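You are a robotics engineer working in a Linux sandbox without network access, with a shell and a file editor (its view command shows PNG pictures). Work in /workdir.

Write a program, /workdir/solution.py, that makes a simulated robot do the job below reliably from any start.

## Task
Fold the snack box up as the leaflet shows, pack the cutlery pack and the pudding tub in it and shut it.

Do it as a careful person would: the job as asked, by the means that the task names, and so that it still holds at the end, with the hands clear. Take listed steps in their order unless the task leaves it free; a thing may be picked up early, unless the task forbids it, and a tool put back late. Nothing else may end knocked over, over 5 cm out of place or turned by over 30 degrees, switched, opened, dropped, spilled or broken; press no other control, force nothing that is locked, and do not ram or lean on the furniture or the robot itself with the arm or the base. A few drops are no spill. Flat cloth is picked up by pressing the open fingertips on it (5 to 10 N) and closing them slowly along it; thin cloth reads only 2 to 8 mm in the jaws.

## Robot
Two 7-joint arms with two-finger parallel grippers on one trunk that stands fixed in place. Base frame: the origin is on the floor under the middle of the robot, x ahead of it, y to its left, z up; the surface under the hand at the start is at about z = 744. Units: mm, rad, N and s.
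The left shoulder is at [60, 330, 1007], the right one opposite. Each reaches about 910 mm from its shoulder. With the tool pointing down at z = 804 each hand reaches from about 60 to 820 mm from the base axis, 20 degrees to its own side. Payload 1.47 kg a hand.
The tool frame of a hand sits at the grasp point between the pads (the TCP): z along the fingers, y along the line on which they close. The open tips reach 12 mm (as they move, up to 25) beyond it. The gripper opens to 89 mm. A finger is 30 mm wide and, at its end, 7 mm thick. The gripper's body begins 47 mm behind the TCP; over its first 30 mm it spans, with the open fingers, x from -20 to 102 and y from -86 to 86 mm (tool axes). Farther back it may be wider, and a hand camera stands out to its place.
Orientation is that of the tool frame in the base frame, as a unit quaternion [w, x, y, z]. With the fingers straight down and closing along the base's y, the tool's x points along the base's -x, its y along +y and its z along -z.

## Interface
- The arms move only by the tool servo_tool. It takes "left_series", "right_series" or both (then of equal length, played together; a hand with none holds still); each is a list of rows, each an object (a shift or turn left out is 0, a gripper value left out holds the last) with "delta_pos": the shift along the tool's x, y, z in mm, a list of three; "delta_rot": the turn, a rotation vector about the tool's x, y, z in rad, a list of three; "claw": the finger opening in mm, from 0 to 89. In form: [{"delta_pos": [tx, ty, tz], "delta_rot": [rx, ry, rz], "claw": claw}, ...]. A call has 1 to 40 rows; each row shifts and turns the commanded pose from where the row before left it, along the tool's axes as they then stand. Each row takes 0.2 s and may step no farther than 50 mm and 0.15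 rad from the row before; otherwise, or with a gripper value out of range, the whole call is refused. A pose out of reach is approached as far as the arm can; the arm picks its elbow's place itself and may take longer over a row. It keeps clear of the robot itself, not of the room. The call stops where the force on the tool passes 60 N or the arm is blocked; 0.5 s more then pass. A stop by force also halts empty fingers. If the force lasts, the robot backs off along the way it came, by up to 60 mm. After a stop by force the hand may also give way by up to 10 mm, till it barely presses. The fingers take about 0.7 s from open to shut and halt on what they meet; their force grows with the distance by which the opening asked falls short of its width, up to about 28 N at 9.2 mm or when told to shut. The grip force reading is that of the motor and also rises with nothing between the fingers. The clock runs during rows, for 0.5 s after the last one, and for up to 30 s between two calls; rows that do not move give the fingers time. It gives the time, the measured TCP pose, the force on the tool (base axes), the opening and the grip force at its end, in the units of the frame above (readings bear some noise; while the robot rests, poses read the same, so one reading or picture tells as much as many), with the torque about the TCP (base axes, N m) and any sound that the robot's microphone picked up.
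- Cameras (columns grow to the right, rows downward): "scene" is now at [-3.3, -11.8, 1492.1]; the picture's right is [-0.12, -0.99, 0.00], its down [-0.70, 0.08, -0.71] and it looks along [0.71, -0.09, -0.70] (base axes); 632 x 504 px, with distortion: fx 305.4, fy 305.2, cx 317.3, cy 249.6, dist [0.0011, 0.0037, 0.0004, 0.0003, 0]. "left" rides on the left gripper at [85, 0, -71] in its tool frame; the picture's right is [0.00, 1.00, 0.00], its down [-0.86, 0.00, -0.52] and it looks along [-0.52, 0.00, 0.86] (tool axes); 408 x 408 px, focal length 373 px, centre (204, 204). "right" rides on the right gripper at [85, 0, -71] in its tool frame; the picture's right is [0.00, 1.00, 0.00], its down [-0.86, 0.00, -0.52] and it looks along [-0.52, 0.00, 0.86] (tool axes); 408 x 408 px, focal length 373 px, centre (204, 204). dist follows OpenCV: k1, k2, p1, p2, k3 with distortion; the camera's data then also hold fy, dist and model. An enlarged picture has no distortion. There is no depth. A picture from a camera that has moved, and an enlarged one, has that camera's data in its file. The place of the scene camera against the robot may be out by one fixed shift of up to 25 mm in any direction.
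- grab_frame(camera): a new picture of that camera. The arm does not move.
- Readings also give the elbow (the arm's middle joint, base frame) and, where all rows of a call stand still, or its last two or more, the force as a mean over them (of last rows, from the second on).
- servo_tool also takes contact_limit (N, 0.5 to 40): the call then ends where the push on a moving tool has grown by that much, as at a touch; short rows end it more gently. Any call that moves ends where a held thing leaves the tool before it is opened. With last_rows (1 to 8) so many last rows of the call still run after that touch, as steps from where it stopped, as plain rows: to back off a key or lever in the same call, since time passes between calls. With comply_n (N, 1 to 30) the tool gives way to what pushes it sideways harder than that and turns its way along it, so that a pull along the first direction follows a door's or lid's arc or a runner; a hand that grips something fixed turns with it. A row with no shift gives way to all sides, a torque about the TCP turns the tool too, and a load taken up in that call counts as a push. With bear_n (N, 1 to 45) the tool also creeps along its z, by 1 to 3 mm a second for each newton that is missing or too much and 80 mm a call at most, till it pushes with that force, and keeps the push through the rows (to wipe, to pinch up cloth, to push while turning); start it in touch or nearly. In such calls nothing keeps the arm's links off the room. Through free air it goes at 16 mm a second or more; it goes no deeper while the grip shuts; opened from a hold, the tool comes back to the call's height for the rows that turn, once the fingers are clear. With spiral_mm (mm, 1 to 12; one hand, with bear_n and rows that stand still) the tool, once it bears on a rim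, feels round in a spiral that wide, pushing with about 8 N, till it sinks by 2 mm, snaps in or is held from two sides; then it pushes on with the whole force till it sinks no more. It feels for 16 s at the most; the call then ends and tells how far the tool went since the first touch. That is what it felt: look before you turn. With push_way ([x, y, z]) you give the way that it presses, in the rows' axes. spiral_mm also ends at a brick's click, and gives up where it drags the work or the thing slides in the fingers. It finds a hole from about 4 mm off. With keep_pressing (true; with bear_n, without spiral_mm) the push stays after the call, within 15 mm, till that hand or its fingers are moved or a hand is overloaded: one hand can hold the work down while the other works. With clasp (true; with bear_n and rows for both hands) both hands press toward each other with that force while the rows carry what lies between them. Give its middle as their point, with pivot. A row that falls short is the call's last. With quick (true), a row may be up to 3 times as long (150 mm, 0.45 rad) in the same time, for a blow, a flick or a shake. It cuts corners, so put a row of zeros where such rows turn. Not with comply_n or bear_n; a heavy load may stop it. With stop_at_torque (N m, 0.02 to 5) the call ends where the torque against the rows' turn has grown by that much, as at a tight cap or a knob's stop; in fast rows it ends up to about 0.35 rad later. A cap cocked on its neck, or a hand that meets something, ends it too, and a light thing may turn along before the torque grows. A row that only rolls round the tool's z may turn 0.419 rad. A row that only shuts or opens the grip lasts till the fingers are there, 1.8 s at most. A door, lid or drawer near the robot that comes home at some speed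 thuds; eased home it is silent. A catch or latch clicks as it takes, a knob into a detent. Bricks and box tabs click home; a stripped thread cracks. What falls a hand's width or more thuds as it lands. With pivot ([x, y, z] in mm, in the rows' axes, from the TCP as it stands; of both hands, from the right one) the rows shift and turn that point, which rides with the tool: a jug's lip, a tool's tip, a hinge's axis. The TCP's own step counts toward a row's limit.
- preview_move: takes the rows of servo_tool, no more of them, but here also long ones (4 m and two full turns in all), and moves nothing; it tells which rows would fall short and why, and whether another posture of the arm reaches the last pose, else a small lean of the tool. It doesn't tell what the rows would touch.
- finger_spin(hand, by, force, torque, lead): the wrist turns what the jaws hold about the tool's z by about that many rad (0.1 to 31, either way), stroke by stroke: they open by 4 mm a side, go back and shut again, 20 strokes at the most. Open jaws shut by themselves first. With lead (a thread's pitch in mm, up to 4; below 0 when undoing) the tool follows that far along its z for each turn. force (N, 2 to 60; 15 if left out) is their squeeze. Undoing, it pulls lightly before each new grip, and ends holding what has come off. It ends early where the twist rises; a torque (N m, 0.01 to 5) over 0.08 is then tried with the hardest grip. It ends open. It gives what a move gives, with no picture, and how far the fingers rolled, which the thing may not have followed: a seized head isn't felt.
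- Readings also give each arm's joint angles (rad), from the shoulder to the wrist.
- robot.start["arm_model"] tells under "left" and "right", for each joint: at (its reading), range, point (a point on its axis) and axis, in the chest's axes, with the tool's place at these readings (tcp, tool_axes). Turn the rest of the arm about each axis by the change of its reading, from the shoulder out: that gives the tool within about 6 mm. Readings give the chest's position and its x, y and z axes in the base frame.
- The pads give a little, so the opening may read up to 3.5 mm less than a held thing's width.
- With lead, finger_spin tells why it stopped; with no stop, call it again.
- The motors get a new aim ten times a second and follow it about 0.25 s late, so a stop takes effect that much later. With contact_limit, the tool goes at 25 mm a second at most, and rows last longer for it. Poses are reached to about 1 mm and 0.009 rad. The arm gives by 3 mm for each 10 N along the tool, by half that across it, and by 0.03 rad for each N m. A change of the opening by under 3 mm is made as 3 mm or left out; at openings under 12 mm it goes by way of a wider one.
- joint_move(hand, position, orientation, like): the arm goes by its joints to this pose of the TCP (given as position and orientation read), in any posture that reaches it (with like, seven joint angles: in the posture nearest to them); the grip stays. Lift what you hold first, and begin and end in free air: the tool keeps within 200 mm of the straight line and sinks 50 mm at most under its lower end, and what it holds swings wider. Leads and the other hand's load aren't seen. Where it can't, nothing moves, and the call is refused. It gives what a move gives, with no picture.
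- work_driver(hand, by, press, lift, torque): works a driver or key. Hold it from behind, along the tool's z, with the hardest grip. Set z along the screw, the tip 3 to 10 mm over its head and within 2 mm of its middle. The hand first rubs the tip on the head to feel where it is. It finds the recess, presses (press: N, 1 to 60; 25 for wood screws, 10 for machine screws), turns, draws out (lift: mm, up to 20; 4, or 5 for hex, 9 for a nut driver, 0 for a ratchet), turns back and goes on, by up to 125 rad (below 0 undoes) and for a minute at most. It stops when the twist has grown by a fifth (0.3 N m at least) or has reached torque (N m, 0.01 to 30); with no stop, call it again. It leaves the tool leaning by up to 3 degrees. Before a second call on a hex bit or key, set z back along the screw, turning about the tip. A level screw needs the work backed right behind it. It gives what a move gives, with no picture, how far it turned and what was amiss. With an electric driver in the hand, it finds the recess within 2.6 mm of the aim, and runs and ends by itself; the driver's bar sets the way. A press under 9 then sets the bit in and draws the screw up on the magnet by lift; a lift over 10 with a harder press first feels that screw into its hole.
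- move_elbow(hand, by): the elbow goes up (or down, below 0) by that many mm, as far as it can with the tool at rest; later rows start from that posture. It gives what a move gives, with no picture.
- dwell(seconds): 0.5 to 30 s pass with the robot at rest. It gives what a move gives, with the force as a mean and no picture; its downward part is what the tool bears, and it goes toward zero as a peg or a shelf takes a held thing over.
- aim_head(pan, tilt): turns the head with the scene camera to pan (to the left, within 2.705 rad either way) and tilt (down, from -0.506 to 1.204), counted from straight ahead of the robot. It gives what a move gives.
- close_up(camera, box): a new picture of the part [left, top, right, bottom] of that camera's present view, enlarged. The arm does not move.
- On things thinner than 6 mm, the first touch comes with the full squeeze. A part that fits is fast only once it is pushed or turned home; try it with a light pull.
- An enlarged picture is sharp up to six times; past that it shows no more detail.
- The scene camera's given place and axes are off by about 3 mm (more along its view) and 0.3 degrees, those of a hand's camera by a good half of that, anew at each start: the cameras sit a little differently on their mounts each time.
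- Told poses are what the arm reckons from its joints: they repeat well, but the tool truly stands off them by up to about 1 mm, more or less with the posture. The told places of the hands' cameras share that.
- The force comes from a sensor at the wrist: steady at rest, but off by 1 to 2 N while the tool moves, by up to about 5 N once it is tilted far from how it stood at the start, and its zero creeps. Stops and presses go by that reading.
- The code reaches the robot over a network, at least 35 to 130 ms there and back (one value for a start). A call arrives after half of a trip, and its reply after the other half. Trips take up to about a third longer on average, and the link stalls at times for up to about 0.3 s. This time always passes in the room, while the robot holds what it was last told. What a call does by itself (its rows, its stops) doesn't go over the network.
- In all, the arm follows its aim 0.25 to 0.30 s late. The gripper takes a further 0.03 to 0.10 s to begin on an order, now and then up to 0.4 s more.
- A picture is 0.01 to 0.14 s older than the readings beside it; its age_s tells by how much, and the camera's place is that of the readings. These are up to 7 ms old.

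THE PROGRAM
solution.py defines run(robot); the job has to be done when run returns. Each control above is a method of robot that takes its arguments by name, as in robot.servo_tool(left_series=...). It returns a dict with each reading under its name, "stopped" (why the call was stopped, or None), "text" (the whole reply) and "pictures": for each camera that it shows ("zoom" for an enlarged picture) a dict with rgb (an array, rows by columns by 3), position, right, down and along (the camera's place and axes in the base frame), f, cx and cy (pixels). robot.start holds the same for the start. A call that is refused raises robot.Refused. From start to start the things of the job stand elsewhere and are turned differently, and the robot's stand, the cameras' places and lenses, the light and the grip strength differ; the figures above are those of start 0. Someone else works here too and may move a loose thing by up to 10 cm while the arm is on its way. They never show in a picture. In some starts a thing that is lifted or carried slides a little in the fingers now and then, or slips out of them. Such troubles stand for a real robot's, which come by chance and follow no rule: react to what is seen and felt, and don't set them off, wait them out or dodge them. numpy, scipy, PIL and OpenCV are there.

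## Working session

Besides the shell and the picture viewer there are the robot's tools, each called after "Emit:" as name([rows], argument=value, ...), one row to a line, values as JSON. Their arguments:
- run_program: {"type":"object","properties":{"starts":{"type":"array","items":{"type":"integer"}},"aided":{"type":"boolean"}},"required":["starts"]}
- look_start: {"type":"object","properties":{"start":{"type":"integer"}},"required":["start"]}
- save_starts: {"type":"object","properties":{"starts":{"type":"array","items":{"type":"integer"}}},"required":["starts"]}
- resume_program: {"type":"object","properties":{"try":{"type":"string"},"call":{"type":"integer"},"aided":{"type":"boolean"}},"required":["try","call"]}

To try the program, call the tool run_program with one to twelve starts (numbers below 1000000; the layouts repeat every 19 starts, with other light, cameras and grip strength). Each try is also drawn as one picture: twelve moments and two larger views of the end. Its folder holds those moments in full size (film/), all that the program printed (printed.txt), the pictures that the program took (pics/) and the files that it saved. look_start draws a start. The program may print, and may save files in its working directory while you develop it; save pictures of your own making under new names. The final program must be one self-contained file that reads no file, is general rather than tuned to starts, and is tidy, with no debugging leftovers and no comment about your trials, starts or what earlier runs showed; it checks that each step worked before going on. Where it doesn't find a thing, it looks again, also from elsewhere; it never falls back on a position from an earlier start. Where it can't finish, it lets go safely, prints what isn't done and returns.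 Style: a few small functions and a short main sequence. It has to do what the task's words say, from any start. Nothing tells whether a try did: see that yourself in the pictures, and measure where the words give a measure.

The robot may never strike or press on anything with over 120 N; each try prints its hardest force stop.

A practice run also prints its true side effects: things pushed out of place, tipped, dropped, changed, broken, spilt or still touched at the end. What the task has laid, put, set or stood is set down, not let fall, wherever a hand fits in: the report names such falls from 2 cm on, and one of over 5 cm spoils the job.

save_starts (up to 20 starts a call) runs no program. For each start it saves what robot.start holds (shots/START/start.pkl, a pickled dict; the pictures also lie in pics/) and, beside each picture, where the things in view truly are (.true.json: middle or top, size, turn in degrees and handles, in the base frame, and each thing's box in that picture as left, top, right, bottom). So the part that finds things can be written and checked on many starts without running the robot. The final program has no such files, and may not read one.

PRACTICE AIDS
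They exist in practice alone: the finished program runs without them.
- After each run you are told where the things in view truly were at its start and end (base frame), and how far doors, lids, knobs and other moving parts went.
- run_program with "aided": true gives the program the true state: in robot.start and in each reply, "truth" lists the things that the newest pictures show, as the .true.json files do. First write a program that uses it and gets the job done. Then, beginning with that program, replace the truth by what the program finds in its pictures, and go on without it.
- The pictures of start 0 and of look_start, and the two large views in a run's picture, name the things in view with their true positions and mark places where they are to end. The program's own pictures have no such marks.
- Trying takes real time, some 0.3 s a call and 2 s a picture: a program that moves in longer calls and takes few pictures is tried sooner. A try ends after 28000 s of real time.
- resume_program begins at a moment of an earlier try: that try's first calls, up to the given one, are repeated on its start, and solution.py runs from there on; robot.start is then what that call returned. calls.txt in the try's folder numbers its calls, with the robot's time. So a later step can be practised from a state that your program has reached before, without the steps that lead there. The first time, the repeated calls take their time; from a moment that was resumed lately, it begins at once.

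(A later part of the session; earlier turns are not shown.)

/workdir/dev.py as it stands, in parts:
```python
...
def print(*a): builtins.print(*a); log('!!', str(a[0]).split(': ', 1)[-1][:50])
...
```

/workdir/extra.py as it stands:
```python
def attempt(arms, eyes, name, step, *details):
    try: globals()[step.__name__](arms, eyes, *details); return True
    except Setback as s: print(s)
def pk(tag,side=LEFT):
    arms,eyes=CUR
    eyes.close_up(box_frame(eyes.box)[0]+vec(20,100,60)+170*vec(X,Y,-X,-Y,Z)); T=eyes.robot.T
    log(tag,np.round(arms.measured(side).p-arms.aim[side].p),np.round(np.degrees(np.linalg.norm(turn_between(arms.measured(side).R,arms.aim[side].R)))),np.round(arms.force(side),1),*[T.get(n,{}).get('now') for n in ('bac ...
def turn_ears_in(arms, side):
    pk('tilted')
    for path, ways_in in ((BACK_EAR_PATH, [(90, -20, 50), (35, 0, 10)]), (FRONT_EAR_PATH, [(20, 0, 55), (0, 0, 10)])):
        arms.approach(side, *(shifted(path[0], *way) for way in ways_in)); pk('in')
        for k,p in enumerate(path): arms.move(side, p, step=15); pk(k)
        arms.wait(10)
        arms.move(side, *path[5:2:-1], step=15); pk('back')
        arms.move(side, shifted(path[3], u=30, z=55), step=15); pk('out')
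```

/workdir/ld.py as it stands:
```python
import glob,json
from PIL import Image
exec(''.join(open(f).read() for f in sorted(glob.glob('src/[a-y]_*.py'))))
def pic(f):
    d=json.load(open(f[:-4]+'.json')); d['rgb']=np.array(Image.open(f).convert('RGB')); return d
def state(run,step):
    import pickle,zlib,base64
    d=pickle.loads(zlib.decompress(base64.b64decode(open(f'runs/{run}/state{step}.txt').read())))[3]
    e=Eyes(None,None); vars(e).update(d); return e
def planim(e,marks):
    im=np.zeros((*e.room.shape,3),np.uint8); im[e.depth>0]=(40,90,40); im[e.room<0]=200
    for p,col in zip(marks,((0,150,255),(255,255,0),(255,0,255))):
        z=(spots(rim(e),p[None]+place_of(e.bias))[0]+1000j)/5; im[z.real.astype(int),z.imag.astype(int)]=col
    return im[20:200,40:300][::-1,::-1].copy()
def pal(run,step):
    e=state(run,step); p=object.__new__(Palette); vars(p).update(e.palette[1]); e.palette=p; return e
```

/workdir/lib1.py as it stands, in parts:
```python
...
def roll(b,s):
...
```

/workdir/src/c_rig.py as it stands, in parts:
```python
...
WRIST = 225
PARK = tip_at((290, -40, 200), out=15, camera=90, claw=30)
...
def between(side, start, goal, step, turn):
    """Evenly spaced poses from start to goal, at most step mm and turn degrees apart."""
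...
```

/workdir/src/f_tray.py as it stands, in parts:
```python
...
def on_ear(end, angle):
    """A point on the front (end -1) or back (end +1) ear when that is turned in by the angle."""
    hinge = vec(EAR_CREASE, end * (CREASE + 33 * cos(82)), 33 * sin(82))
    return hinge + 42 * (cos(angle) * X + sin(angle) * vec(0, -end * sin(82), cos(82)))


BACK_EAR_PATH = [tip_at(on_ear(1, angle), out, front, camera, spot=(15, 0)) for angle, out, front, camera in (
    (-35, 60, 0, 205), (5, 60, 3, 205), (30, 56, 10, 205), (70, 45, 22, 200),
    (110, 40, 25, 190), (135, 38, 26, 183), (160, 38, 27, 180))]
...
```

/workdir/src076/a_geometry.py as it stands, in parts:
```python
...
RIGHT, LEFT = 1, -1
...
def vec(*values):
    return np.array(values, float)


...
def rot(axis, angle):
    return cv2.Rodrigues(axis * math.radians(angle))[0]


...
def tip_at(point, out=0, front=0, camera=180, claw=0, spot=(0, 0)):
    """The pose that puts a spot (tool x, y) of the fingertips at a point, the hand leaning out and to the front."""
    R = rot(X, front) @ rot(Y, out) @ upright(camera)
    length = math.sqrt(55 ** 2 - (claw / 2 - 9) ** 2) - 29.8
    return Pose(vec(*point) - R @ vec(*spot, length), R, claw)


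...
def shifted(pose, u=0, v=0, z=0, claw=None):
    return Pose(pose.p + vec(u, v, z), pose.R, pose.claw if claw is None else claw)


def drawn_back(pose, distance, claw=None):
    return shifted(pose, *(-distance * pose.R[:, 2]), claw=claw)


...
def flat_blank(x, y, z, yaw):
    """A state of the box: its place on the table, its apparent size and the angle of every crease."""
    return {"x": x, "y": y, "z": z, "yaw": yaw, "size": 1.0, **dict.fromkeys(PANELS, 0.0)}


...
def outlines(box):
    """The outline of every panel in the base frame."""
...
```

```bash
cd /workdir && cat > gm.py <<'E'
from ld import *
from scipy.spatial import cKDTree
def blk(x,y,z): return vec(*itertools.product(*(np.linspace(a,b,2+int((b-a)/4)) for a,b in (x,y,z))))
PARTS=dict(cam=blk((70,106),(-16,16),(-102,-64)),stalk=blk((20,85),(-6,6),(-90,-78)),knuckle=blk((-15,15),(-50,50),(-47,-32)),body=blk((-20,20),(-52,52),(-77,-47)),rear=blk((-35,35),(-50,50),(-160,-77)),finger=blk((-15,15),(-14,14),(-20,20)))
def panelpts(box,key):
    o=outlines(box)[key]; c=o.mean(0); r=np.vstack([np.linspace(a,b,30) for a,b in zip(o,np.roll(o,1,0))])
    return np.vstack([c+(r-c)*s for s in np.linspace(0,1,20)])
def clear(poses,box,keys):
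    t=cKDTree(np.vstack([panelpts(box,k) for k in keys]))
    for a,b in zip(poses,poses[1:]):
        ps=list(between(RIGHT,a._replace(R=rot(Z,-90)@a.R),b._replace(R=rot(Z,-90)@b.R),4,2))
        print('   ',{n:int(min(t.query(p.p+P@(rot(Z,90)@p.R).T)[0].min() for p in ps)) for n,P in PARTS.items()})
if __name__=='__main__':
  for back in (84,92):
    b=flat_blank(0,0,0,0); b['back']=back; print(back); path=BACK_EAR_PATH
    clear([PARK,shifted(path[0],90,-20,50),shifted(path[0],35,0,10),*path[:5]],b,[('wing',RIGHT),'lid','flap'])
  print([np.round(p.p+p.R@vec(88,0,-83)) for p in path])
E
python3 gm.py
```

```text
84
    {'cam': 122, 'stalk': 139, 'knuckle': 120, 'body': 130, 'rear': 147, 'finger': 82}
    {'cam': 54, 'stalk': 77, 'knuckle': 83, 'body': 87, 'rear': 99, 'finger': 64}
    {'cam': 21, 'stalk': 43, 'knuckle': 63, 'body': 63, 'rear': 66, 'finger': 50}
    {'cam': 24, 'stalk': 45, 'knuckle': 53, 'body': 54, 'rear': 65, 'finger': 40}
    {'cam': 50, 'stalk': 67, 'knuckle': 32, 'body': 34, 'rear': 51, 'finger': 35}
    {'cam': 63, 'stalk': 74, 'knuckle': 15, 'body': 19, 'rear': 42, 'finger': 33}
    {'cam': 86, 'stalk': 75, 'knuckle': 9, 'body': 13, 'rear': 30, 'finger': 32}
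92
    {'cam': 118, 'stalk': 136, 'knuckle': 124, 'body': 134, 'rear': 152, 'finger': 85}
    {'cam': 54, 'stalk': 77, 'knuckle': 89, 'body': 92, 'rear': 103, 'finger': 69}
    {'cam': 19, 'stalk': 42, 'knuckle': 68, 'body': 69, 'rear': 71, 'finger': 54}
    {'cam': 19, 'stalk': 43, 'knuckle': 60, 'body': 61, 'rear': 68, 'finger': 43}
    {'cam': 37, 'stalk': 55, 'knuckle': 39, 'body': 39, 'rear': 51, 'finger': 34}
    {'cam': 48, 'stalk': 63, 'knuckle': 5, 'body': 9, 'rear': 29, 'finger': 28}
    {'cam': 68, 'stalk': 59, 'knuckle': 0, 'body': 1, 'rear': 16, 'finger': 24}
[array([193.,  56., 140.]), array([200.,  23., 142.]), array([187.,  -8., 143.]), array([140., -46., 144.]), array([ 98., -42., 149.]), array([ 78., -27., 152.]), array([ 68., -10., 150.])]
```

```bash
cd /workdir && cat > t16.py <<'E'
from gm import *
def mk(rows): return [tip_at(on_ear(1, a), o, f, c, spot=(15, 0)) for a,o,f,c in rows]
new=mk(((-35, 62, 0, 205), (5, 62, 4, 206), (30, 58, 20, 212), (70, 47, 32, 208),(110, 40, 31, 194), (135, 38, 28, 184), (160, 38, 27, 180)))
for path in (BACK_EAR_PATH,new):
  for p in path:
    K=p.p+np.vstack([PARTS['knuckle'],PARTS['body']])@p.R.T; print(np.round(K[K[:,1].argmax()]),np.round(K[K[:,2].argmin()]),np.round(K[K[:,1].argmin()]),np.round(p.p+p.R@vec(-15,0,25)),np.round(drawn_back(p,WRIST).p))
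  b=flat_blank(0,0,0,0); b['back']=92; clear(path[1:6],b,[('wing',RIGHT)])
E
python3 t16.py
```

```text
[226. 149.  72.] [206.  54.  16.] [229.  38.  65.] [146. 100.   6.] [356.  93. 142.]
[207. 120.  64.] [213.  28.  18.] [237.   8.  66.] [153.  73.  10.] [363.  60. 146.]
[200.  98.  78.] [209.  12.  22.] [229. -14.  69.] [150.  59.  15.] [349.  26. 163.]
[174.  65.  98.] [185. -13.  32.] [194. -46.  77.] [132.  41.  23.] [299. -34. 194.]
[136.  61.  88.] [150. -24.  36.] [152. -55.  84.] [106.  37.  23.] [256. -50. 204.]
[125.  68.  84.] [129. -20.  38.] [129. -49.  87.] [92. 43. 21.] [234. -48. 206.]
[117.  82.  81.] [117.  -7.  35.] [118. -35.  85.] [82. 57. 18.] [224. -36. 202.]
    {'cam': 37, 'stalk': 55, 'knuckle': 39, 'body': 39, 'rear': 51, 'finger': 34}
    {'cam': 48, 'stalk': 63, 'knuckle': 5, 'body': 9, 'rear': 29, 'finger': 28}
    {'cam': 68, 'stalk': 59, 'knuckle': 0, 'body': 1, 'rear': 16, 'finger': 25}
    {'cam': 55, 'stalk': 52, 'knuckle': 0, 'body': 0, 'rear': 4, 'finger': 18}
[227. 149.  68.] [205.  54.  13.] [231.  38.  62.] [145. 100.   5.] [360.  93. 134.]
[208. 120.  63.] [213.  29.  14.] [239.   8.  61.] [153.  74.  10.] [367.  59. 139.]
[197.  89.  91.] [210.  22.  13.] [233. -13.  52.] [148.  65.  20.] [353.   8. 152.]
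[156.  54. 100.] [188.  -3.  24.] [201. -46.  59.] [131.  46.  29.] [304. -55. 178.]
[133.  55.  95.] [152. -20.  31.] [155. -58.  74.] [106.  40.  26.] [256. -66. 196.]
[124.  66.  86.] [130. -20.  35.] [130. -50.  84.] [92. 44. 21.] [234. -53. 203.]
[117.  82.  81.] [117.  -7.  35.] [118. -35.  85.] [82. 57. 18.] [224. -36. 202.]
    {'cam': 43, 'stalk': 60, 'knuckle': 27, 'body': 32, 'rear': 52, 'finger': 31}
    {'cam': 69, 'stalk': 74, 'knuckle': 12, 'body': 18, 'rear': 43, 'finger': 28}
    {'cam': 81, 'stalk': 69, 'knuckle': 0, 'body': 4, 'rear': 22, 'finger': 24}
    {'cam': 59, 'stalk': 55, 'knuckle': 0, 'body': 0, 'rear': 6, 'finger': 18}
```

```bash
cd /workdir && ls && wc -l src/* && cat build.sh && cat dev.py
```

```text
att.py
build.sh
col.py
crit.txt
dev.py
dev_survey.py
dur.sh
extra.py
extra5.py
f_roundwing.py
fake.py
fitc.py
fmap.pkl
fmap.py
gm.py
goals.txt
kin.py
l.sh
lay.pkl
lay.py
ld.py
lg.sh
lib0.py
lib1.py
lib1_good.py
lib1_old.py
log.txt
m.png
m0.png
m1.png
main.py
marks.pkl
mk.sh
mont.py
need.py
p.py
pics
pk.py
pr.sh
rect.py
routes.pkl
runs
s.sh
seg.sh
shots
solution.py
src
src076
start0
sub.py
t1.py
t10.py
t11.py
t12.py
t13.py
t14.py
t15.py
t16.py
t2.py
t3.py
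t4.py
t5.py
t6.py
t7.py
t8.py
t9.py
top.py
  161 src/a_geometry.py
  153 src/b_vision.py
  167 src/c_rig.py
  104 src/d_eyes.py
  219 src/e_placing.py
  283 src/f_tray.py
  133 src/g_packing.py
  113 src/h_lid.py
   48 src/i_main.py
 1381 total
# usage: build.sh UNTIL [RUN STEP]   (extra.py appended if present)
cat src/[a-y]_*.py dev.py > solution.py
echo "UNTIL = ${1:-99}" >> solution.py
if [ -n "$2" ]; then echo "RESUME = '$(cat runs/$2/state$3.txt)'" >> solution.py; grep "\[$3\]" runs/$2/log.txt; fi
[ -f extra.py ] && cat extra.py >> solution.py
python3 -m pyflakes solution.py 2>/dev/null | grep undefined; python3 -c "import solution"


# ================= DEV
import pickle, base64, traceback, sys, builtins
_L = open('log.txt', 'w')
def log(*a): _L.write(' '.join(map(str, a)) + '\n'); _L.flush()
def print(*a): builtins.print(*a); log('!!', str(a[0]).split(': ', 1)[-1][:50])
TN = {'front wall': 'front', 'back wall': 'back', 'lid': 'lid', 'tuck flap': 'flap'}
for _s in SIDES:
    for _a, _b in (('outer wall', 'outer'), ('wall top', 'top'), ('inner wall', 'inner'), ('front ear', 'front ear'), ('back ear', 'back ear'), ('lid wing', 'wing')):
        TN[NAME[_s] + ' ' + _a] = (_b, _s)
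def short(k): return k if isinstance(k, str) else NAME[k[1]][0].upper() + ''.join(w[0] for w in k[0].split())
class Spy:
    def __init__(s, r, n=0): s.r = r; s.start = r.start; s.Refused = r.Refused; s.n = n; s.T = {}; s.t = 0
    def __getattr__(s, name):
        def f(**k):
            s.n += 1; s.z = s.__dict__.get('z', 0) + (name == 'close_up'); o = getattr(s.r, name)(**k); s.t = o.get('t', s.t)
            if 'truth' in o: s.T = {t['name'].replace('snack box ', ''): t for t in o['truth']}
            if o.get('stopped') and 'contact_limit' not in k: log('  stop#%d' % s.n, where(), o['stopped'][:90], *([np.round(o['left_joint angles'], 1), np.round(o['left_elbow'])] if 'left hand): the arm' in o['stopped'] else []))
            if o.get('heard'): log('  heard#%d' % s.n, where(), o['heard'].replace('click, click', 'CC'), [round(o[h + '_wrist_force'][2]) for h in NAME.values()])
            return o
        return f
def where():
    f = sys._getframe(2)
    while f.f_code.co_name in vars(Arms): f = f.f_back
    return f'{f.f_code.co_name}+{f.f_lineno - f.f_code.co_firstlineno}'
def true_place(T):
    K = {'front wall': (0, -58.5), 'back wall': (0, 58.5), 'left outer wall': (-100.85, 0), 'right outer wall': (100.85, 0)}
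    b = T['snack box']; a = [(0, 0)]; w = [b['centre'][:2]]
    for n, k in K.items():
        if n in T:
            u = (vec(*T[n]['pivot']) - b['centre']) @ rot(Z, b['yaw'])
            a.append((abs(k[0]) * np.sign(u[0]), k[1])); w.append(T[n]['pivot'][:2])
    if len(a) < 2: return vec(*b['centre'][:2], b['yaw'])
    a = np.array(a) @ [1, 1j]; w = np.array(w) @ [1, 1j]
    e = np.sum((w - w.mean()) * np.conj(a - a.mean())); e /= abs(e); o = w.mean() - e * a.mean()
    return vec(o.real, o.imag, math.degrees(np.angle(e)))
def report(e):
    T = e.robot.T
    if T and e.box['inner', LEFT] > 80 and 'tuck flap' not in T: e.close_up(outlines(e.box)['flap']); T = e.robot.T = {**T, **e.robot.T}
    o = '  box %.0f %.0f %.1f' % tuple(place_of(e.box))
    if 'snack box' in T: o += ' err %.1f %.1f %.1f z%.1f' % (*wrap(place_of(e.box) - true_place(T)), e.box['z'] + .75 - T['snack box']['centre'][2])
    for n, k in TN.items():
        t = T.get(n, {}).get('now')
        if k in e.loose or (t is not None and abs(t - e.box[k]) > 4): o += ' %s=%.0f' % (short(k), e.box[k]) + ('/%.0f' % t if t is not None else '')
    if o[:18] != SAID.get('o', '')[:18] or '=' in o and o[-12:] != SAID['o'][-12:]: log(o)
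    SAID['o'] = o
_look = Eyes.look
LOOKS = []
def look(s, *a, **k):
    b = dict(s.box); r = _look(s, *a, **k); report(s)
    LOOKS.append((s.robot.z, b, a, list(s.loose), dict(s.bias), s.robot.T)); pickle.dump(LOOKS, open('looks.pkl', 'wb')); return r
Eyes.look = look
_glance = Eyes.glance
def glance(s, *a):
    r = _glance(s, *a)
    if 'straight' in where(): log('  back %.1f' % r['back'], s.robot.T.get('back wall', {}).get('now'))
    return r
Eyes.glance = glance
_route = route
def route(eyes, b): r = _route(eyes, b); log('  route to', b, len(r), choose_notches(eyes, r)[:, 1], (clearance(eyes) < 8).sum()); return r
_pib = place_in_box
def place_in_box(a, e, t):
    r = _pib(a, e, t); T = e.robot.T.get(t.name)
    if r or T: log('  in box', r and np.round(r), T and np.round((T['centre'] - a.frame[0]) @ a.frame[1]), T and round(wrap(T['yaw'] - e.box['yaw'], 180)))
    return r
_la = lid_angle
def lid_angle(a, e): r = _la(a, e); log('  lid seen', r, e.robot.T.get('lid', {}).get('now')); return r
SAID = {}
def peek(tag='', pic=False):
    a, e = CUR
    if pic: e.close_up(box_frame(e.box)[0] + 170 * vec(X, Y, -X * .7, -Y, Z))
    o = '   ' + str(tag)
    for s in SIDES: o += ' %s F%s' % (NAME[s][0], ','.join('%.1f' % x for x in a.force(s)))
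    for n, k in TN.items():
        t = e.robot.T.get(n, {}).get('now')
        if t is not None and abs(t - SAID.get(k, 0)) > 1.9: SAID[k] = t; o += ' %s=%.0f' % (short(k), t)
    log(o)
_call = Arms.call; VERBOSE = (); PICS = HPICS = ()
def call(s, tool, **k):
    r = _call(s, tool, **k); w = where()
    if tool == 'joint_move' and 'J' in VERBOSE: log('  J', k['hand'], np.round(k['like'], 1), np.round(s.readings[k['hand'] + '_joint angles'], 1), s.readings[k['hand'] + '_elbow'])
    if w.split('+')[0] in VERBOSE or w in VERBOSE:
        o = '#%d +%s' % (s.robot.n, w.split('+')[1])
        for h in SIDES:
            if NAME[h] + '_series' in k:
                p = s.pose(h); o += ' %s@%s' % (NAME[h][0], ','.join('%.1f' % x for x in p.p + p.R[:, 2] * (math.sqrt(55 ** 2 - (p.claw / 2 - 9) ** 2) - 29.8)))
                o += ' w%.1f/%.0fN' % (p.claw, s.reading(h, 'grasp_force'))
                if w in HPICS: CUR[1].picture(NAME[h])
        if 'E' in VERBOSE: o += ' E%s J%s' % (np.round(s.reading(LEFT, 'elbow')), np.round(s.reading(LEFT, 'joint angles'), 1))
        peek(o, w in PICS)
    return r
Arms.call = call
_play = Arms.play
def play(s, series, **k):
    want = {h: p[-1] for h, p in series.items()}; r = _play(s, series, **k)
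    if r and 'fell short' in r:
        for h in want: log('  short#%d' % s.robot.n, where(), np.round(s.to_box(h, want[h]).p), np.round(s.pose(h).p), np.round(s.reading(h, 'joint angles'), 1), np.round(s.reading(h, 'elbow')), np.round(s.force(h)), s.readings['text'][:150].split('\n')[0])
    return r
Arms.play = play
SHIFT = 0
def noop(a, e): pass
STEPS = STEPS[:2] + (("-", noop),) + STEPS[2:]
RESUME = None; UNTIL = 99
def run(robot):
    global CUR
    first = 0; spy = Spy(robot); arms = Arms(spy, AHEAD); eyes = Eyes(spy, arms); CUR = arms, eyes
    def plain(o): return {k: (type(v).__name__, vars(v)) if isinstance(v, (View, Palette)) else v for k, v in vars(o).items() if k not in ('robot', 'arms')}
    if RESUME:
        import zlib
        first, spy.n, arms.frame, d = pickle.loads(zlib.decompress(base64.b64decode(RESUME)))
        first += SHIFT
        for k, v in d.items():
            if k in ('scene', 'palette'): o = object.__new__(globals()[v[0]]); vars(o).update(v[1]); v = o
            setattr(eyes, k, v)
        if 'size' in eyes.bias:
            q = eyes.biased(eyes.box, 1); eyes.bias.update(zip('xyz', eyes.scene.position + (box_frame(q)[0] - eyes.scene.position) / q['size'] - box_frame(eyes.box)[0])); del eyes.bias['size']
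    for i, step in list(enumerate(STEPS))[first:UNTIL + 1]:
        log('#%d t=%.0f [%d] %s' % (spy.n, spy.t, i, step[0]))
        if i:
            import zlib
            d = plain(eyes); d['scene'] = ('View', {**d['scene'][1], 'rgb': np.zeros(eyes.scene.rgb.shape, np.uint8)})
            d['depth'] = d['depth'].round(); d['room'] = d['room'].round()
            open('state%d.txt' % i, 'wb').write(base64.b64encode(zlib.compress(pickle.dumps((i, spy.n, arms.frame, d)))))
        try: ok = attempt(arms, eyes, *step)
        except Exception: log(traceback.format_exc()[-500:]); return
        if i in (4,): report(eyes); log('  bias', {k: round(float(v), 1) for k, v in eyes.bias.items()})
        if not ok: log('GAVE UP'); return
    log('END #%d t=%.0f' % (spy.n, spy.t))
```

```bash
cd /workdir && cat src/a_*.py src/b_*.py
```

```text
"""Folds the snack box, packs the cutlery pack and the pudding tub, and shuts the lid.

Lengths are in mm and angles in degrees. The box frame has its origin on the table under the
middle of the base panel, u to the right, v toward the lid and z up. Hand poses are written for
the right hand (side +1) and are mirrored in u for the left hand (side -1).
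"""
import itertools
import math
import re
from collections import namedtuple
from contextlib import suppress

import cv2
import numpy as np
from scipy.ndimage import map_coordinates
from scipy.spatial.transform import Rotation

RIGHT, LEFT = 1, -1
SIDES = (RIGHT, LEFT)
NAME = {RIGHT: "right", LEFT: "left"}
X, Y, Z = np.eye(3)


class Setback(Exception):
    """A step did not work out; it may be tried again."""


def require(condition, complaint):
    if not condition:
        raise Setback(complaint)


# ---------------------------------------------------------------- geometry

Pose = namedtuple("Pose", "p R claw")


def vec(*values):
    return np.array(values, float)


def unit(v):
    return v / np.linalg.norm(v)


def sin(angle):
    return math.sin(math.radians(angle))


def cos(angle):
    return math.cos(math.radians(angle))


def bearing(v):
    return math.degrees(math.atan2(v[1], v[0]))


def wrap(angle, period=360):
    return (angle + period / 2) % period - period / 2


def rot(axis, angle):
    return cv2.Rodrigues(axis * math.radians(angle))[0]


def turn_between(a, b):
    return Rotation.from_matrix(a.T @ b).as_rotvec()


def upright(camera):
    """Tool axes with the fingers straight down and the hand camera on that bearing."""
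    return rot(Z, camera) * vec(1, -1, -1)


def tip_at(point, out=0, front=0, camera=180, claw=0, spot=(0, 0)):
    """The pose that puts a spot (tool x, y) of the fingertips at a point, the hand leaning out and to the front."""
    R = rot(X, front) @ rot(Y, out) @ upright(camera)
    length = math.sqrt(55 ** 2 - (claw / 2 - 9) ** 2) - 29.8
    return Pose(vec(*point) - R @ vec(*spot, length), R, claw)


def turned(pose, pivot, axis, angle):
    Q, pivot = rot(axis, angle), vec(*pivot)
    return Pose(pivot + Q @ (pose.p - pivot), Q @ pose.R, pose.claw)


def shifted(pose, u=0, v=0, z=0, claw=None):
    return Pose(pose.p + vec(u, v, z), pose.R, pose.claw if claw is None else claw)


def drawn_back(pose, distance, claw=None):
    return shifted(pose, *(-distance * pose.R[:, 2]), claw=claw)


# ---------------------------------------------------------------- the blank

Panel = namedtuple("Panel", "parent hinge axis outline")
CREASE, SIDE_CREASE, EAR_CREASE = 58.5, 100.85, 98.5
WALL, LID, CARD = 62.2, 114.3, 1.5


def make_panels():
    """The panels of the flat blank, parents first, keyed by name or by (name, side).

    The base and the back wall each turn up from the table about the crease between them.
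    """
    def flat(points):
        return np.array([(u, v, CARD / 2) for u, v in points])

    def middle(parent, v, half):
        return Panel(parent, vec(0, v, CARD / 2), np.sign(v) * X, flat(half + [(-a, b) for a, b in half[::-1]]))

    panels = {
        "base": middle(None, CREASE, [(SIDE_CREASE, -CREASE), (SIDE_CREASE, CREASE)])._replace(axis=-X),
        "front": middle("base", -CREASE, [(98.5, -CREASE), (98.5, -120.3)]),
        "back": middle(None, CREASE, [(98.5, CREASE), (98.5, 120.7)]),
        "lid": middle("back", 120.7, [(93, 120.7), (93, 235)]),
        "flap": middle("lid", 235, [(88.5, 235), (88.5, 276), (81, 288), (70, 292.3)]),
    }
    ear = [(EAR_CREASE, 120.3), (130, 116.5), (153, 103.5), (153, 63), (EAR_CREASE, 61)]
    for side in SIDES:
        for name, parent, outline in (
                ("front ear", "front", [(u, -v) for u, v in ear]),
                ("back ear", "back", ear),
                ("outer", "base", [(SIDE_CREASE, -59), (162.9, -59), (162.9, 59), (SIDE_CREASE, 59)]),
                ("top", ("outer", side), [(162.9, -56.5), (167.7, -56.5), (167.7, 56.5), (162.9, 56.5)]),
                ("inner", ("top", side), [(167.7, -56.5), (229, -53.5), (229, 53.5), (167.7, 56.5)]),
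                ("wing", "lid", [(93, 123), (108.5, 125.5), (120.5, 134), (146.7, 171.5), (146.7, 211.5), (93, 231)])):
            points = flat([(side * u, v) for u, v in outline])
            panels[name, side] = Panel(parent, points[0], -side * Y, points)
    return panels


PANELS = make_panels()
PLACE = ("x", "y", "yaw")


def flat_blank(x, y, z, yaw):
    """A state of the box: its place on the table, its apparent size and the angle of every crease."""
    return {"x": x, "y": y, "z": z, "yaw": yaw, "size": 1.0, **dict.fromkeys(PANELS, 0.0)}


def place_of(box):
    return vec(box["x"], box["y"], wrap(box["yaw"] + 90) - 90)


def box_frame(box):
    return vec(box["x"], box["y"], box["z"]), rot(Z, box["yaw"])


def outlines(box):
    """The outline of every panel in the base frame."""
    origin, R = box_frame(box)
    frames, result = {None: (origin, R * box["size"])}, {}
    for key, panel in PANELS.items():
        origin, R = frames[panel.parent]
        Q = R @ rot(panel.axis, max(box[key], 0))
        frames[key] = origin + (R - Q) @ panel.hinge, Q
        result[key] = frames[key][0] + panel.outline @ Q.T
    return result


# ---------------------------------------------------------------- seeing

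CELL = 5
GRID = np.stack(np.mgrid[0:1100:CELL, -1000:700:CELL], -1).astype(float)


def filled(shape, point_sets):
    mask = np.zeros(shape, np.uint8)
    for points in point_sets:
        cv2.fillConvexPoly(mask, cv2.convexHull(np.round(points * 16).astype(np.int32)), 1, shift=4)
    return mask


def floor_plan(solids, corner=GRID[0, 0], shape=GRID.shape[:2]):
    return filled(shape, ((points[:, :2] - corner)[:, ::-1] / CELL for points in solids))


class View:
    """A picture with its camera."""

    def __init__(self, picture):
        self.rgb = cv2.GaussianBlur(np.asarray(picture["rgb"], np.float32), (0, 0), 1)
        self.position = vec(*picture["position"])
        self.axes = vec(picture["right"], picture["down"], picture["along"])
        self.focal, self.centre = picture["f"], vec(picture["cx"], picture["cy"]) - 0.5

    def project(self, points):
        local = (points - self.position) @ self.axes.T
        return local[..., :2] / np.maximum(local[..., 2:], 20) * self.focal + self.centre

    def on_level(self, pixels, z):
        rays = (pixels - self.centre) / self.focal @ self.axes[:2] + self.axes[2]
        return self.position + rays * (z - self.position[2]) / rays[..., 2:]

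    def from_above(self, image, z, grid=GRID):
        pixels = self.project(np.dstack([grid, np.full(grid.shape[:2], z)]))
        return cv2.remap(image, pixels.astype(np.float32), None, cv2.INTER_LINEAR)

    def cover(self, solids):
        return filled(self.rgb.shape[:2], map(self.project, solids))


class Palette:
    """How white things, the table and the card look to one camera, learnt from a picture of the flat blank."""

    def __init__(self, view, region):
        pixels = view.rgb[region]
        level = np.percentile(pixels.sum(1), 75) / 3
        self.white, self.floor = np.ones(3), 0.04 * level
        tints = self.tint(pixels[pixels.sum(1) > level])
        self.tints = vec((0, 0), (-0.35, -0.12), (0.15, -0.3))
        for _ in range(8):
            kind = ((tints[:, None] - self.tints) ** 2).sum(2).argmin(1)
            for k in np.unique(kind):
                self.tints[k] = np.median(tints[kind == k], 0)
        self.white = np.exp(np.insert(self.tints[0], 1, 0))
        self.tints -= self.tints[0].copy()

    def tint(self, rgb):
        log = np.log(rgb / self.white + self.floor)
        return log[..., ::2] - log[..., 1:2]

    def evidence(self, view):
        """+1 on card, -1 on the table and about 0 on anything grey, such as the arms."""
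        distance = ((self.tint(view.rgb)[..., None, :] - self.tints) ** 2).sum(-1)
        weight = np.exp((distance.min(-1, keepdims=True) - distance) / 0.02)
        return (weight @ vec(-0.05, -1, 1) / weight.sum(-1)).astype(np.float32)


def climb(score, state, steps, halvings=7):
    """Maximises a score by trying each entry of the state up and down, in ever smaller steps."""
    best = score(state)
    for level in range(halvings):
        for _ in range(8):
            before = best
            for key, sign in itertools.product(steps, (1, -1)):
                trial = {**state, key: state[key] + sign * steps[key] / 2 ** level}
                value = score(trial)
                if value > best:
                    state, best = trial, value
            if best == before:
                break
    return state


def overlap(box, view, evidence):
    mask = view.cover(outlines(box).values())
    return cv2.mean(evidence, mask)[0] * cv2.countNonZero(mask)


def find_blank(view, evidence, z):
    """Searches the whole table for the flat blank."""
    plan, found = view.from_above(evidence, z), []
    for yaw in range(-270, 90, 6):
        stencil = floor_plan(outlines(flat_blank(0, 0, 0, yaw)).values(), -70 * CELL, (141, 141))
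        match = cv2.filter2D(plan, -1, stencil.astype(np.float32), borderType=cv2.BORDER_CONSTANT)
        found.append((match.max(), *GRID.reshape(-1, 2)[match.argmax()], yaw))
    _, x, y, yaw = max(found)
    return flat_blank(x, y, z, yaw)


def opened(mask, size):
    return cv2.morphologyEx(mask.astype(np.uint8), cv2.MORPH_OPEN, np.ones((size, size), np.uint8))


def blobs(mask, least):
    count, labels, stats, _ = cv2.connectedComponentsWithStats(mask.astype(np.uint8))
    return [labels == k for k in range(1, count) if stats[k, cv2.CC_STAT_AREA] >= least]


def table_outline(view, evidence, z):
    parts = blobs(opened(evidence < -0.55, 5), 1500)
    require(parts, "the table is not in view")
    points = view.on_level(np.argwhere(np.any(parts, 0))[:, ::-1], z)[:, :2].astype(np.float32)
    return np.insert(cv2.boxPoints(cv2.minAreaRect(points)), 2, z, 1)


def signed_distance(mask):
    """For each cell of GRID, how far it lies inside the mask."""
    inside, outside = (cv2.distanceTransform(part, cv2.DIST_L2, 5) for part in (mask, 1 - mask))
    return CELL * np.clip(np.where(mask, inside - 0.5, 0.5 - outside), -100, 100)


def blue_lettering(view, palette, kernel):
    """How clearly each pixel is blue print on evenly white paper."""
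    paper = cv2.morphologyEx(view.rgb, cv2.MORPH_CLOSE, kernel)
    even = (cv2.erode(paper, kernel) > 0.65 * cv2.dilate(paper, kernel)).all(-1)
    white = np.abs(palette.tint(paper)).max(-1) < 0.35
    red, blue = np.moveaxis(palette.tint(view.rgb) - palette.tint(paper), -1, 0)
    return even * white * np.minimum(blue / 0.09, (blue - red) / 0.16)


def orange_lid(view, palette, kernel):
    """How clearly each pixel is redder than the card."""
    return (palette.tint(view.rgb)[..., 0] - palette.tints[2, 0]) / 0.22


def find_mark(view, palette, thing, z):
    """The middle and the bearing of the mark on top of a thing, or None."""
    def square(size):
        return np.ones((1 + 2 * int(size / 2 * view.focal / (view.position[2] - z)),) * 2, np.uint8)

    clarity, best = thing.mark(view, palette, square(9)), (9, None)
    for level in (0.7, 1, 1.4):
        mask = opened(clarity > level, 2)
        for blob in blobs(cv2.dilate(mask, square(thing.mark_gaps)), 100):
            points = view.on_level(np.argwhere(blob * mask)[:, ::-1], z)[:, :2].astype(np.float32)
            middle, size, angle = cv2.minAreaRect(points)
            misfit = np.abs(vec(min(size), 2 * cv2.minEnclosingCircle(points)[1]) - thing.mark_size).max()
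            if misfit < best[0]:
                best = misfit, (vec(*middle, z), angle + 90 * (size[0] < size[1]))
    return best[1]
```

```bash
cd /workdir && cat src/c_*.py src/d_*.py
```

```text
# ---------------------------------------------------------------- moving

SHOULDER = {side: vec(60, -330 * side, 1007) for side in SIDES}
WRIST = 225
PARK = tip_at((290, -40, 200), out=15, camera=90, claw=30)


def lean_and_roll(R, side):
    """Splits tool axes into a lean and a camera bearing that never crosses the wrist's end stop."""
    axis = np.cross(-Z, R[:, 2])
    size = np.linalg.norm(axis)
    lean = axis * math.degrees(math.atan2(size, -R[2, 2])) / max(size, 1e-9)
    return vec(*lean[:2], 35 * side + wrap(bearing(rot(lean, -1) @ R[:, 0]) - 35 * side))


def between(side, start, goal, step, turn):
    """Evenly spaced poses from start to goal, at most step mm and turn degrees apart."""
    a, b = lean_and_roll(start.R, side), lean_and_roll(goal.R, side)
    swing = np.linalg.norm((b - a)[:2]) + abs(b[2] - a[2])
    count = math.ceil(max(np.linalg.norm(goal.p - start.p) / step, swing / turn, 1))
    for share in np.arange(1, count + 1) / count:
        *lean, roll = a + (b - a) * share
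        yield Pose(start.p + (goal.p - start.p) * share, rot(vec(*lean, 0), 1) @ upright(roll), goal.claw)


def servo_row(start, goal):
    return {"delta_pos": (start.R.T @ (goal.p - start.p)).tolist(),
            "delta_rot": turn_between(start.R, goal.R).tolist(), "claw": float(goal.claw)}


class Arms:
    """Both arms. Poses and forces are given in the box frame, mirrored for the left hand."""

    def __init__(self, robot, frame):
        self.robot, self.frame, self.readings, self.clicks = robot, frame, robot.start, 0
        self.aim = {side: self.measured(side) for side in SIDES}

    def call(self, tool, **arguments):
        self.readings = getattr(self.robot, tool)(**arguments)
        self.clicks += str(self.readings.get("heard")).count("click")
        return self.readings["stopped"]

    def reading(self, side, name):
        return self.readings[f"{NAME[side]}_{name}"]

    def measured(self, side):
        R = Rotation.from_quat(np.roll(self.reading(side, "orientation"), -1)).as_matrix()
        return Pose(vec(*self.reading(side, "position")), R, np.clip(self.reading(side, "gripper_width"), 0, 89))

    def to_base(self, side, pose):
        axes = self.frame[1] * vec(side, 1, 1)
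        return Pose(self.frame[0] + axes @ pose.p, axes @ pose.R * vec(1, side, 1), pose.claw)

    def to_box(self, side, pose):
        axes = (self.frame[1] * vec(side, 1, 1)).T
        return Pose(axes @ (pose.p - self.frame[0]), axes @ pose.R * vec(1, side, 1), pose.claw)

    def pose(self, side):
        return self.to_box(side, self.measured(side))

    def force(self, side):
        return vec(*self.reading(side, "wrist_force")) @ self.frame[1] * vec(side, 1, 1)

    def upper_arm(self, side):
        """Points that enclose the arm from the shoulder to the elbow."""
        corners = vec(*itertools.product((-100, 100), repeat=3))
        return np.vstack([SHOULDER[side] + corners, self.reading(side, "elbow") + corners])

    def play(self, series, **options):
        """Plays equally long lists of base-frame poses; tells whether a touch ended them."""
        while all(series.values()):
            rows = {f"{NAME[side]}_series": list(map(servo_row, [self.aim[side], *poses], poses[:40]))
                    for side, poses in series.items()}
            stopped = self.call("servo_tool", **rows, **options)
            if stopped:
                self.aim = {side: self.measured(side) for side in SIDES}
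                return stopped
            self.aim.update({side: poses[:40][-1] for side, poses in series.items()})
            series = {side: poses[40:] for side, poses in series.items()}
        for side in series:
            if np.linalg.norm(self.measured(side).p - self.aim[side].p) > 25:
                self.aim[side] = self.measured(side)
                return f"the {NAME[side]} hand fell short"
        return None

    def waypoints(self, side, goals, step, turn):
        return [pose for a, b in zip([self.aim[side], *goals], goals) for pose in between(side, a, b, step, turn)]

    def move(self, side, *path, step=40, turn=8):
        """Moves one hand through the poses, and goes on after card has sprung off its fingers."""
        goals, other = [self.to_base(side, pose) for pose in path], self.aim[-side]
        for _ in range(3):
            goals = self.waypoints(side, goals, step, turn)
            stopped = self.play({side: goals})
            if not stopped:
                return
            if "left the tool" not in stopped:
                break
            self.play({-side: [other]})
            goals = goals[int(re.search(r"\d+|$", stopped).group() or 1) - 1:]
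        raise Setback(stopped)

    def approach(self, side, *path):
        """Moves through free air and takes out the error that is left at the end."""
        self.move(side, *path, path[-1])
        self.aim[side] = self.measured(side)

    def grip(self, side, claw):
        self.play({side: [self.aim[side]._replace(claw=claw)]})
        return self.reading(side, "gripper_width")

    def wait(self, seconds):
        self.call("dwell", seconds=seconds)

    def parking(self, side):
        """A pose beside the box, not so near the robot that the elbow would stick out behind."""
        pose = self.to_base(side, PARK)
        return self.to_box(side, shifted(pose, max(0, 410 - pose.p[0])))

    def park(self, side, *path):
        self.move(side, *path, self.parking(side))
        self.take_posture(side, self.aim[side])

    def take_posture(self, side, goal):
        """Goes to a base-frame pose by the joints, and ends with the elbow up."""
        ahead = bearing(drawn_back(goal, WRIST).p - SHOULDER[side])
        like = np.radians([side * ahead, 10, 0, 120, 0, 50, side * (ahead - lean_and_roll(goal.R, side)[2])])
        stopped = self.call("joint_move", hand=NAME[side], position=goal.p.tolist(), like=like.tolist(),
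                            orientation=np.roll(Rotation.from_matrix(goal.R).as_quat(), 1).tolist())
        self.aim[side] = self.measured(side)
        require(not stopped, stopped)

    def feel_way(self, side, *path, step=4):
        """Moves slowly through the poses; tells whether the hand met something on the way."""
        return self.play({side: self.waypoints(side, [self.to_base(side, pose) for pose in path], step, 2)}, contact_limit=5)

    def press(self, side, pose, force, done=lambda: False):
        """Lowers the fingertips onto a pose until they bear straight down with about that force."""
        self.approach(side, shifted(pose, u=15, z=60), shifted(pose, z=14))
        zero, offset = self.force(side), vec(0, 0, 3)
        while self.pose(side).p[2] > pose.p[2] - 8 and offset[2] > -45:
            self.move(side, shifted(pose, *offset), step=4)
            error = self.force(side) - zero - force * Z
            if error[2] > -0.15 * force or done():
                return
            offset += np.clip(0.5 * error, -4, 4)
        raise Setback("there was nothing to press on")

    def lift_off(self, side):
        clear = shifted(self.pose(side), z=12, claw=self.aim[side].claw)
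        self.move(side, clear, step=6)
        self.park(side, shifted(clear, u=30, z=100))

    def let_go(self):
        """Frees both hands from whatever they touch and parks them, as far as the arms can."""
        self.aim = {side: self.measured(side) for side in SIDES}
        for side in SIDES:
            with suppress(Setback, self.robot.Refused):
                self.grip(side, min(self.aim[side].claw + 14, 89))
                self.move(side, drawn_back(self.pose(side), 70), step=10)
        for side in SIDES:
            with suppress(Setback, self.robot.Refused):
                self.move(side, shifted(self.pose(side), z=max(0, PARK.p[2] - self.pose(side).p[2])), self.parking(side))
            with suppress(Setback, self.robot.Refused):
                self.take_posture(side, self.to_base(side, self.parking(side)))



ROUGH_TABLE_Z = 744
WORKSPACE = vec(*((x, y, ROUGH_TABLE_Z) for x, y in ((400, -700), (850, -700), (850, 200), (400, 200))))


class Eyes:
    """Keeps track of the table, and of the place and the creases of the box."""

    def __init__(self, robot, arms):
        self.robot, self.arms = robot, arms
        self.box, self.bias, self.loose = None, dict.fromkeys((*PLACE, "z"), 0), []

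    def picture(self, camera):
        return View(self.robot.grab_frame(camera=camera)["pictures"][camera])

    def close_up(self, points):
        pixels, size = self.scene.project(points), vec(*self.scene.rgb.shape[1::-1])
        corners = [*np.clip(pixels.min(0) - 12, 0, size - 40), *np.clip(pixels.max(0) + 12, 40, size)]
        return View(self.robot.close_up(camera="scene", box=list(map(int, corners)))["pictures"]["zoom"])

    def survey(self, z):
        """Finds the table and the flat blank; tells whether the blank was in plain view."""
        view = self.scene = self.picture("scene")
        self.palette = Palette(view, view.cover([WORKSPACE]) > 0)
        evidence = self.palette.evidence(view)
        self.table = table_outline(view, evidence, z)
        evidence *= view.cover([self.table])
        self.box = self.fit(find_blank(view, evidence, z), view, evidence)
        self.map_table()
        return cv2.mean(evidence, view.cover(outlines(self.box).values()))[0] > 0.5

    def map_table(self):
        """Maps how far each spot of the table is from its edge and from things other than the box."""
        view = self.picture("scene")
        evidence, in_table = self.palette.evidence(view), view.cover([self.table])
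        box = view.cover(outlines(self.biased(self.box, 1)).values())
        clutter = (evidence > 0.3) & ~cv2.dilate(box, None, iterations=3)
        self.backdrop = cv2.erode(in_table & ~clutter, None, iterations=2)
        taken = in_table & (evidence > -0.5) & ~(box & (evidence > 0.1)) & ~view.cover(map(self.arms.upper_arm, SIDES))
        self.depth = signed_distance(floor_plan([self.table]))
        self.room = -signed_distance(opened(view.from_above(taken, self.table[0, 2]), 5))

    def fit(self, box, view, evidence, creases=(), **steps):
        smooth = cv2.GaussianBlur(evidence, (0, 0), 2)

        def score(state):
            return overlap(state, view, smooth)

        for crease in creases:
            trials = [{**box, crease: angle} for angle in range(0, 111, 10)]
            box = max(trials, key=lambda state: score(state) - 2 * abs(state[crease] - 90))
        return climb(score, box, {"x": 16, "y": 16, "yaw": 6, **steps, **dict.fromkeys(self.loose, 12)})

    def scene_evidence(self):
        flat = {**self.box, **dict.fromkeys(PANELS, 0)}
        view = self.close_up(np.vstack([*outlines(flat).values(), *outlines(self.box).values()]))
        pixels = np.dstack(np.indices(view.rgb.shape[:2])[::-1])
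        backdrop = self.scene.from_above(self.backdrop, 0, view.on_level(pixels, 0)[..., :2])
        return view, self.palette.evidence(view) * backdrop

    def hand_evidence(self, side):
        view = self.picture(NAME[side])
        card = view.rgb[view.cover(outlines(self.box).values()) > 0]
        view.rgb /= np.exp(np.insert(np.median(self.palette.tint(card), 0) - self.palette.tints[2], 1, 0))
        return view, self.palette.evidence(view)

    def biased(self, box, sign):
        return {key: value + sign * self.bias.get(key, 0) for key, value in box.items()}

    def glance(self, *creases):
        return self.biased(self.fit(self.biased(self.box, 1), *self.scene_evidence(), creases), -1)

    def look(self, *creases):
        """Measures the box anew with the scene camera, searching widely for the creases just folded."""
        self.loose += [crease for crease in creases if crease not in self.loose]
        for _ in range(4):
            before, self.box = self.box, self.glance(*creases)
            if (np.abs(place_of(self.box) - place_of(before)) < (10, 10, 3)).all():
                break
        self.arms.frame = box_frame(self.box)
        return self.box

    def check(self, *creases):
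        """Looks at a box that a hand has lined up; a shift within the camera's error is not believed."""
        place = place_of(self.box)
        if (np.abs(place_of(self.look(*creases)) - place) < (5, 5, 1.5)).all():
            self.box.update(zip(PLACE, place))
            self.arms.frame = box_frame(self.box)
        return self.box

    def settle(self, angle, *creases):
        """Notes creases whose angle is known, so that they are no longer fitted."""
        self.box.update(dict.fromkeys(creases, angle))
        self.loose = [crease for crease in self.loose if crease not in creases]

    def spot(self, thing, around, reach, height):
        """Looks for a thing whose top is that high over the table in one part of the scene."""
        shift = vec(self.bias["x"], self.bias["y"], self.bias["z"])
        view = self.close_up(around + shift + reach * vec(X, Y, -X, -Y))
        found = find_mark(view, self.palette, thing, self.box["z"] + height + shift[2])
        if found and cv2.pointPolygonTest(self.table[:, :2].copy(), tuple(found[0][:2]), False) > 0:
            return found[0] - shift, found[1]
        return None
```

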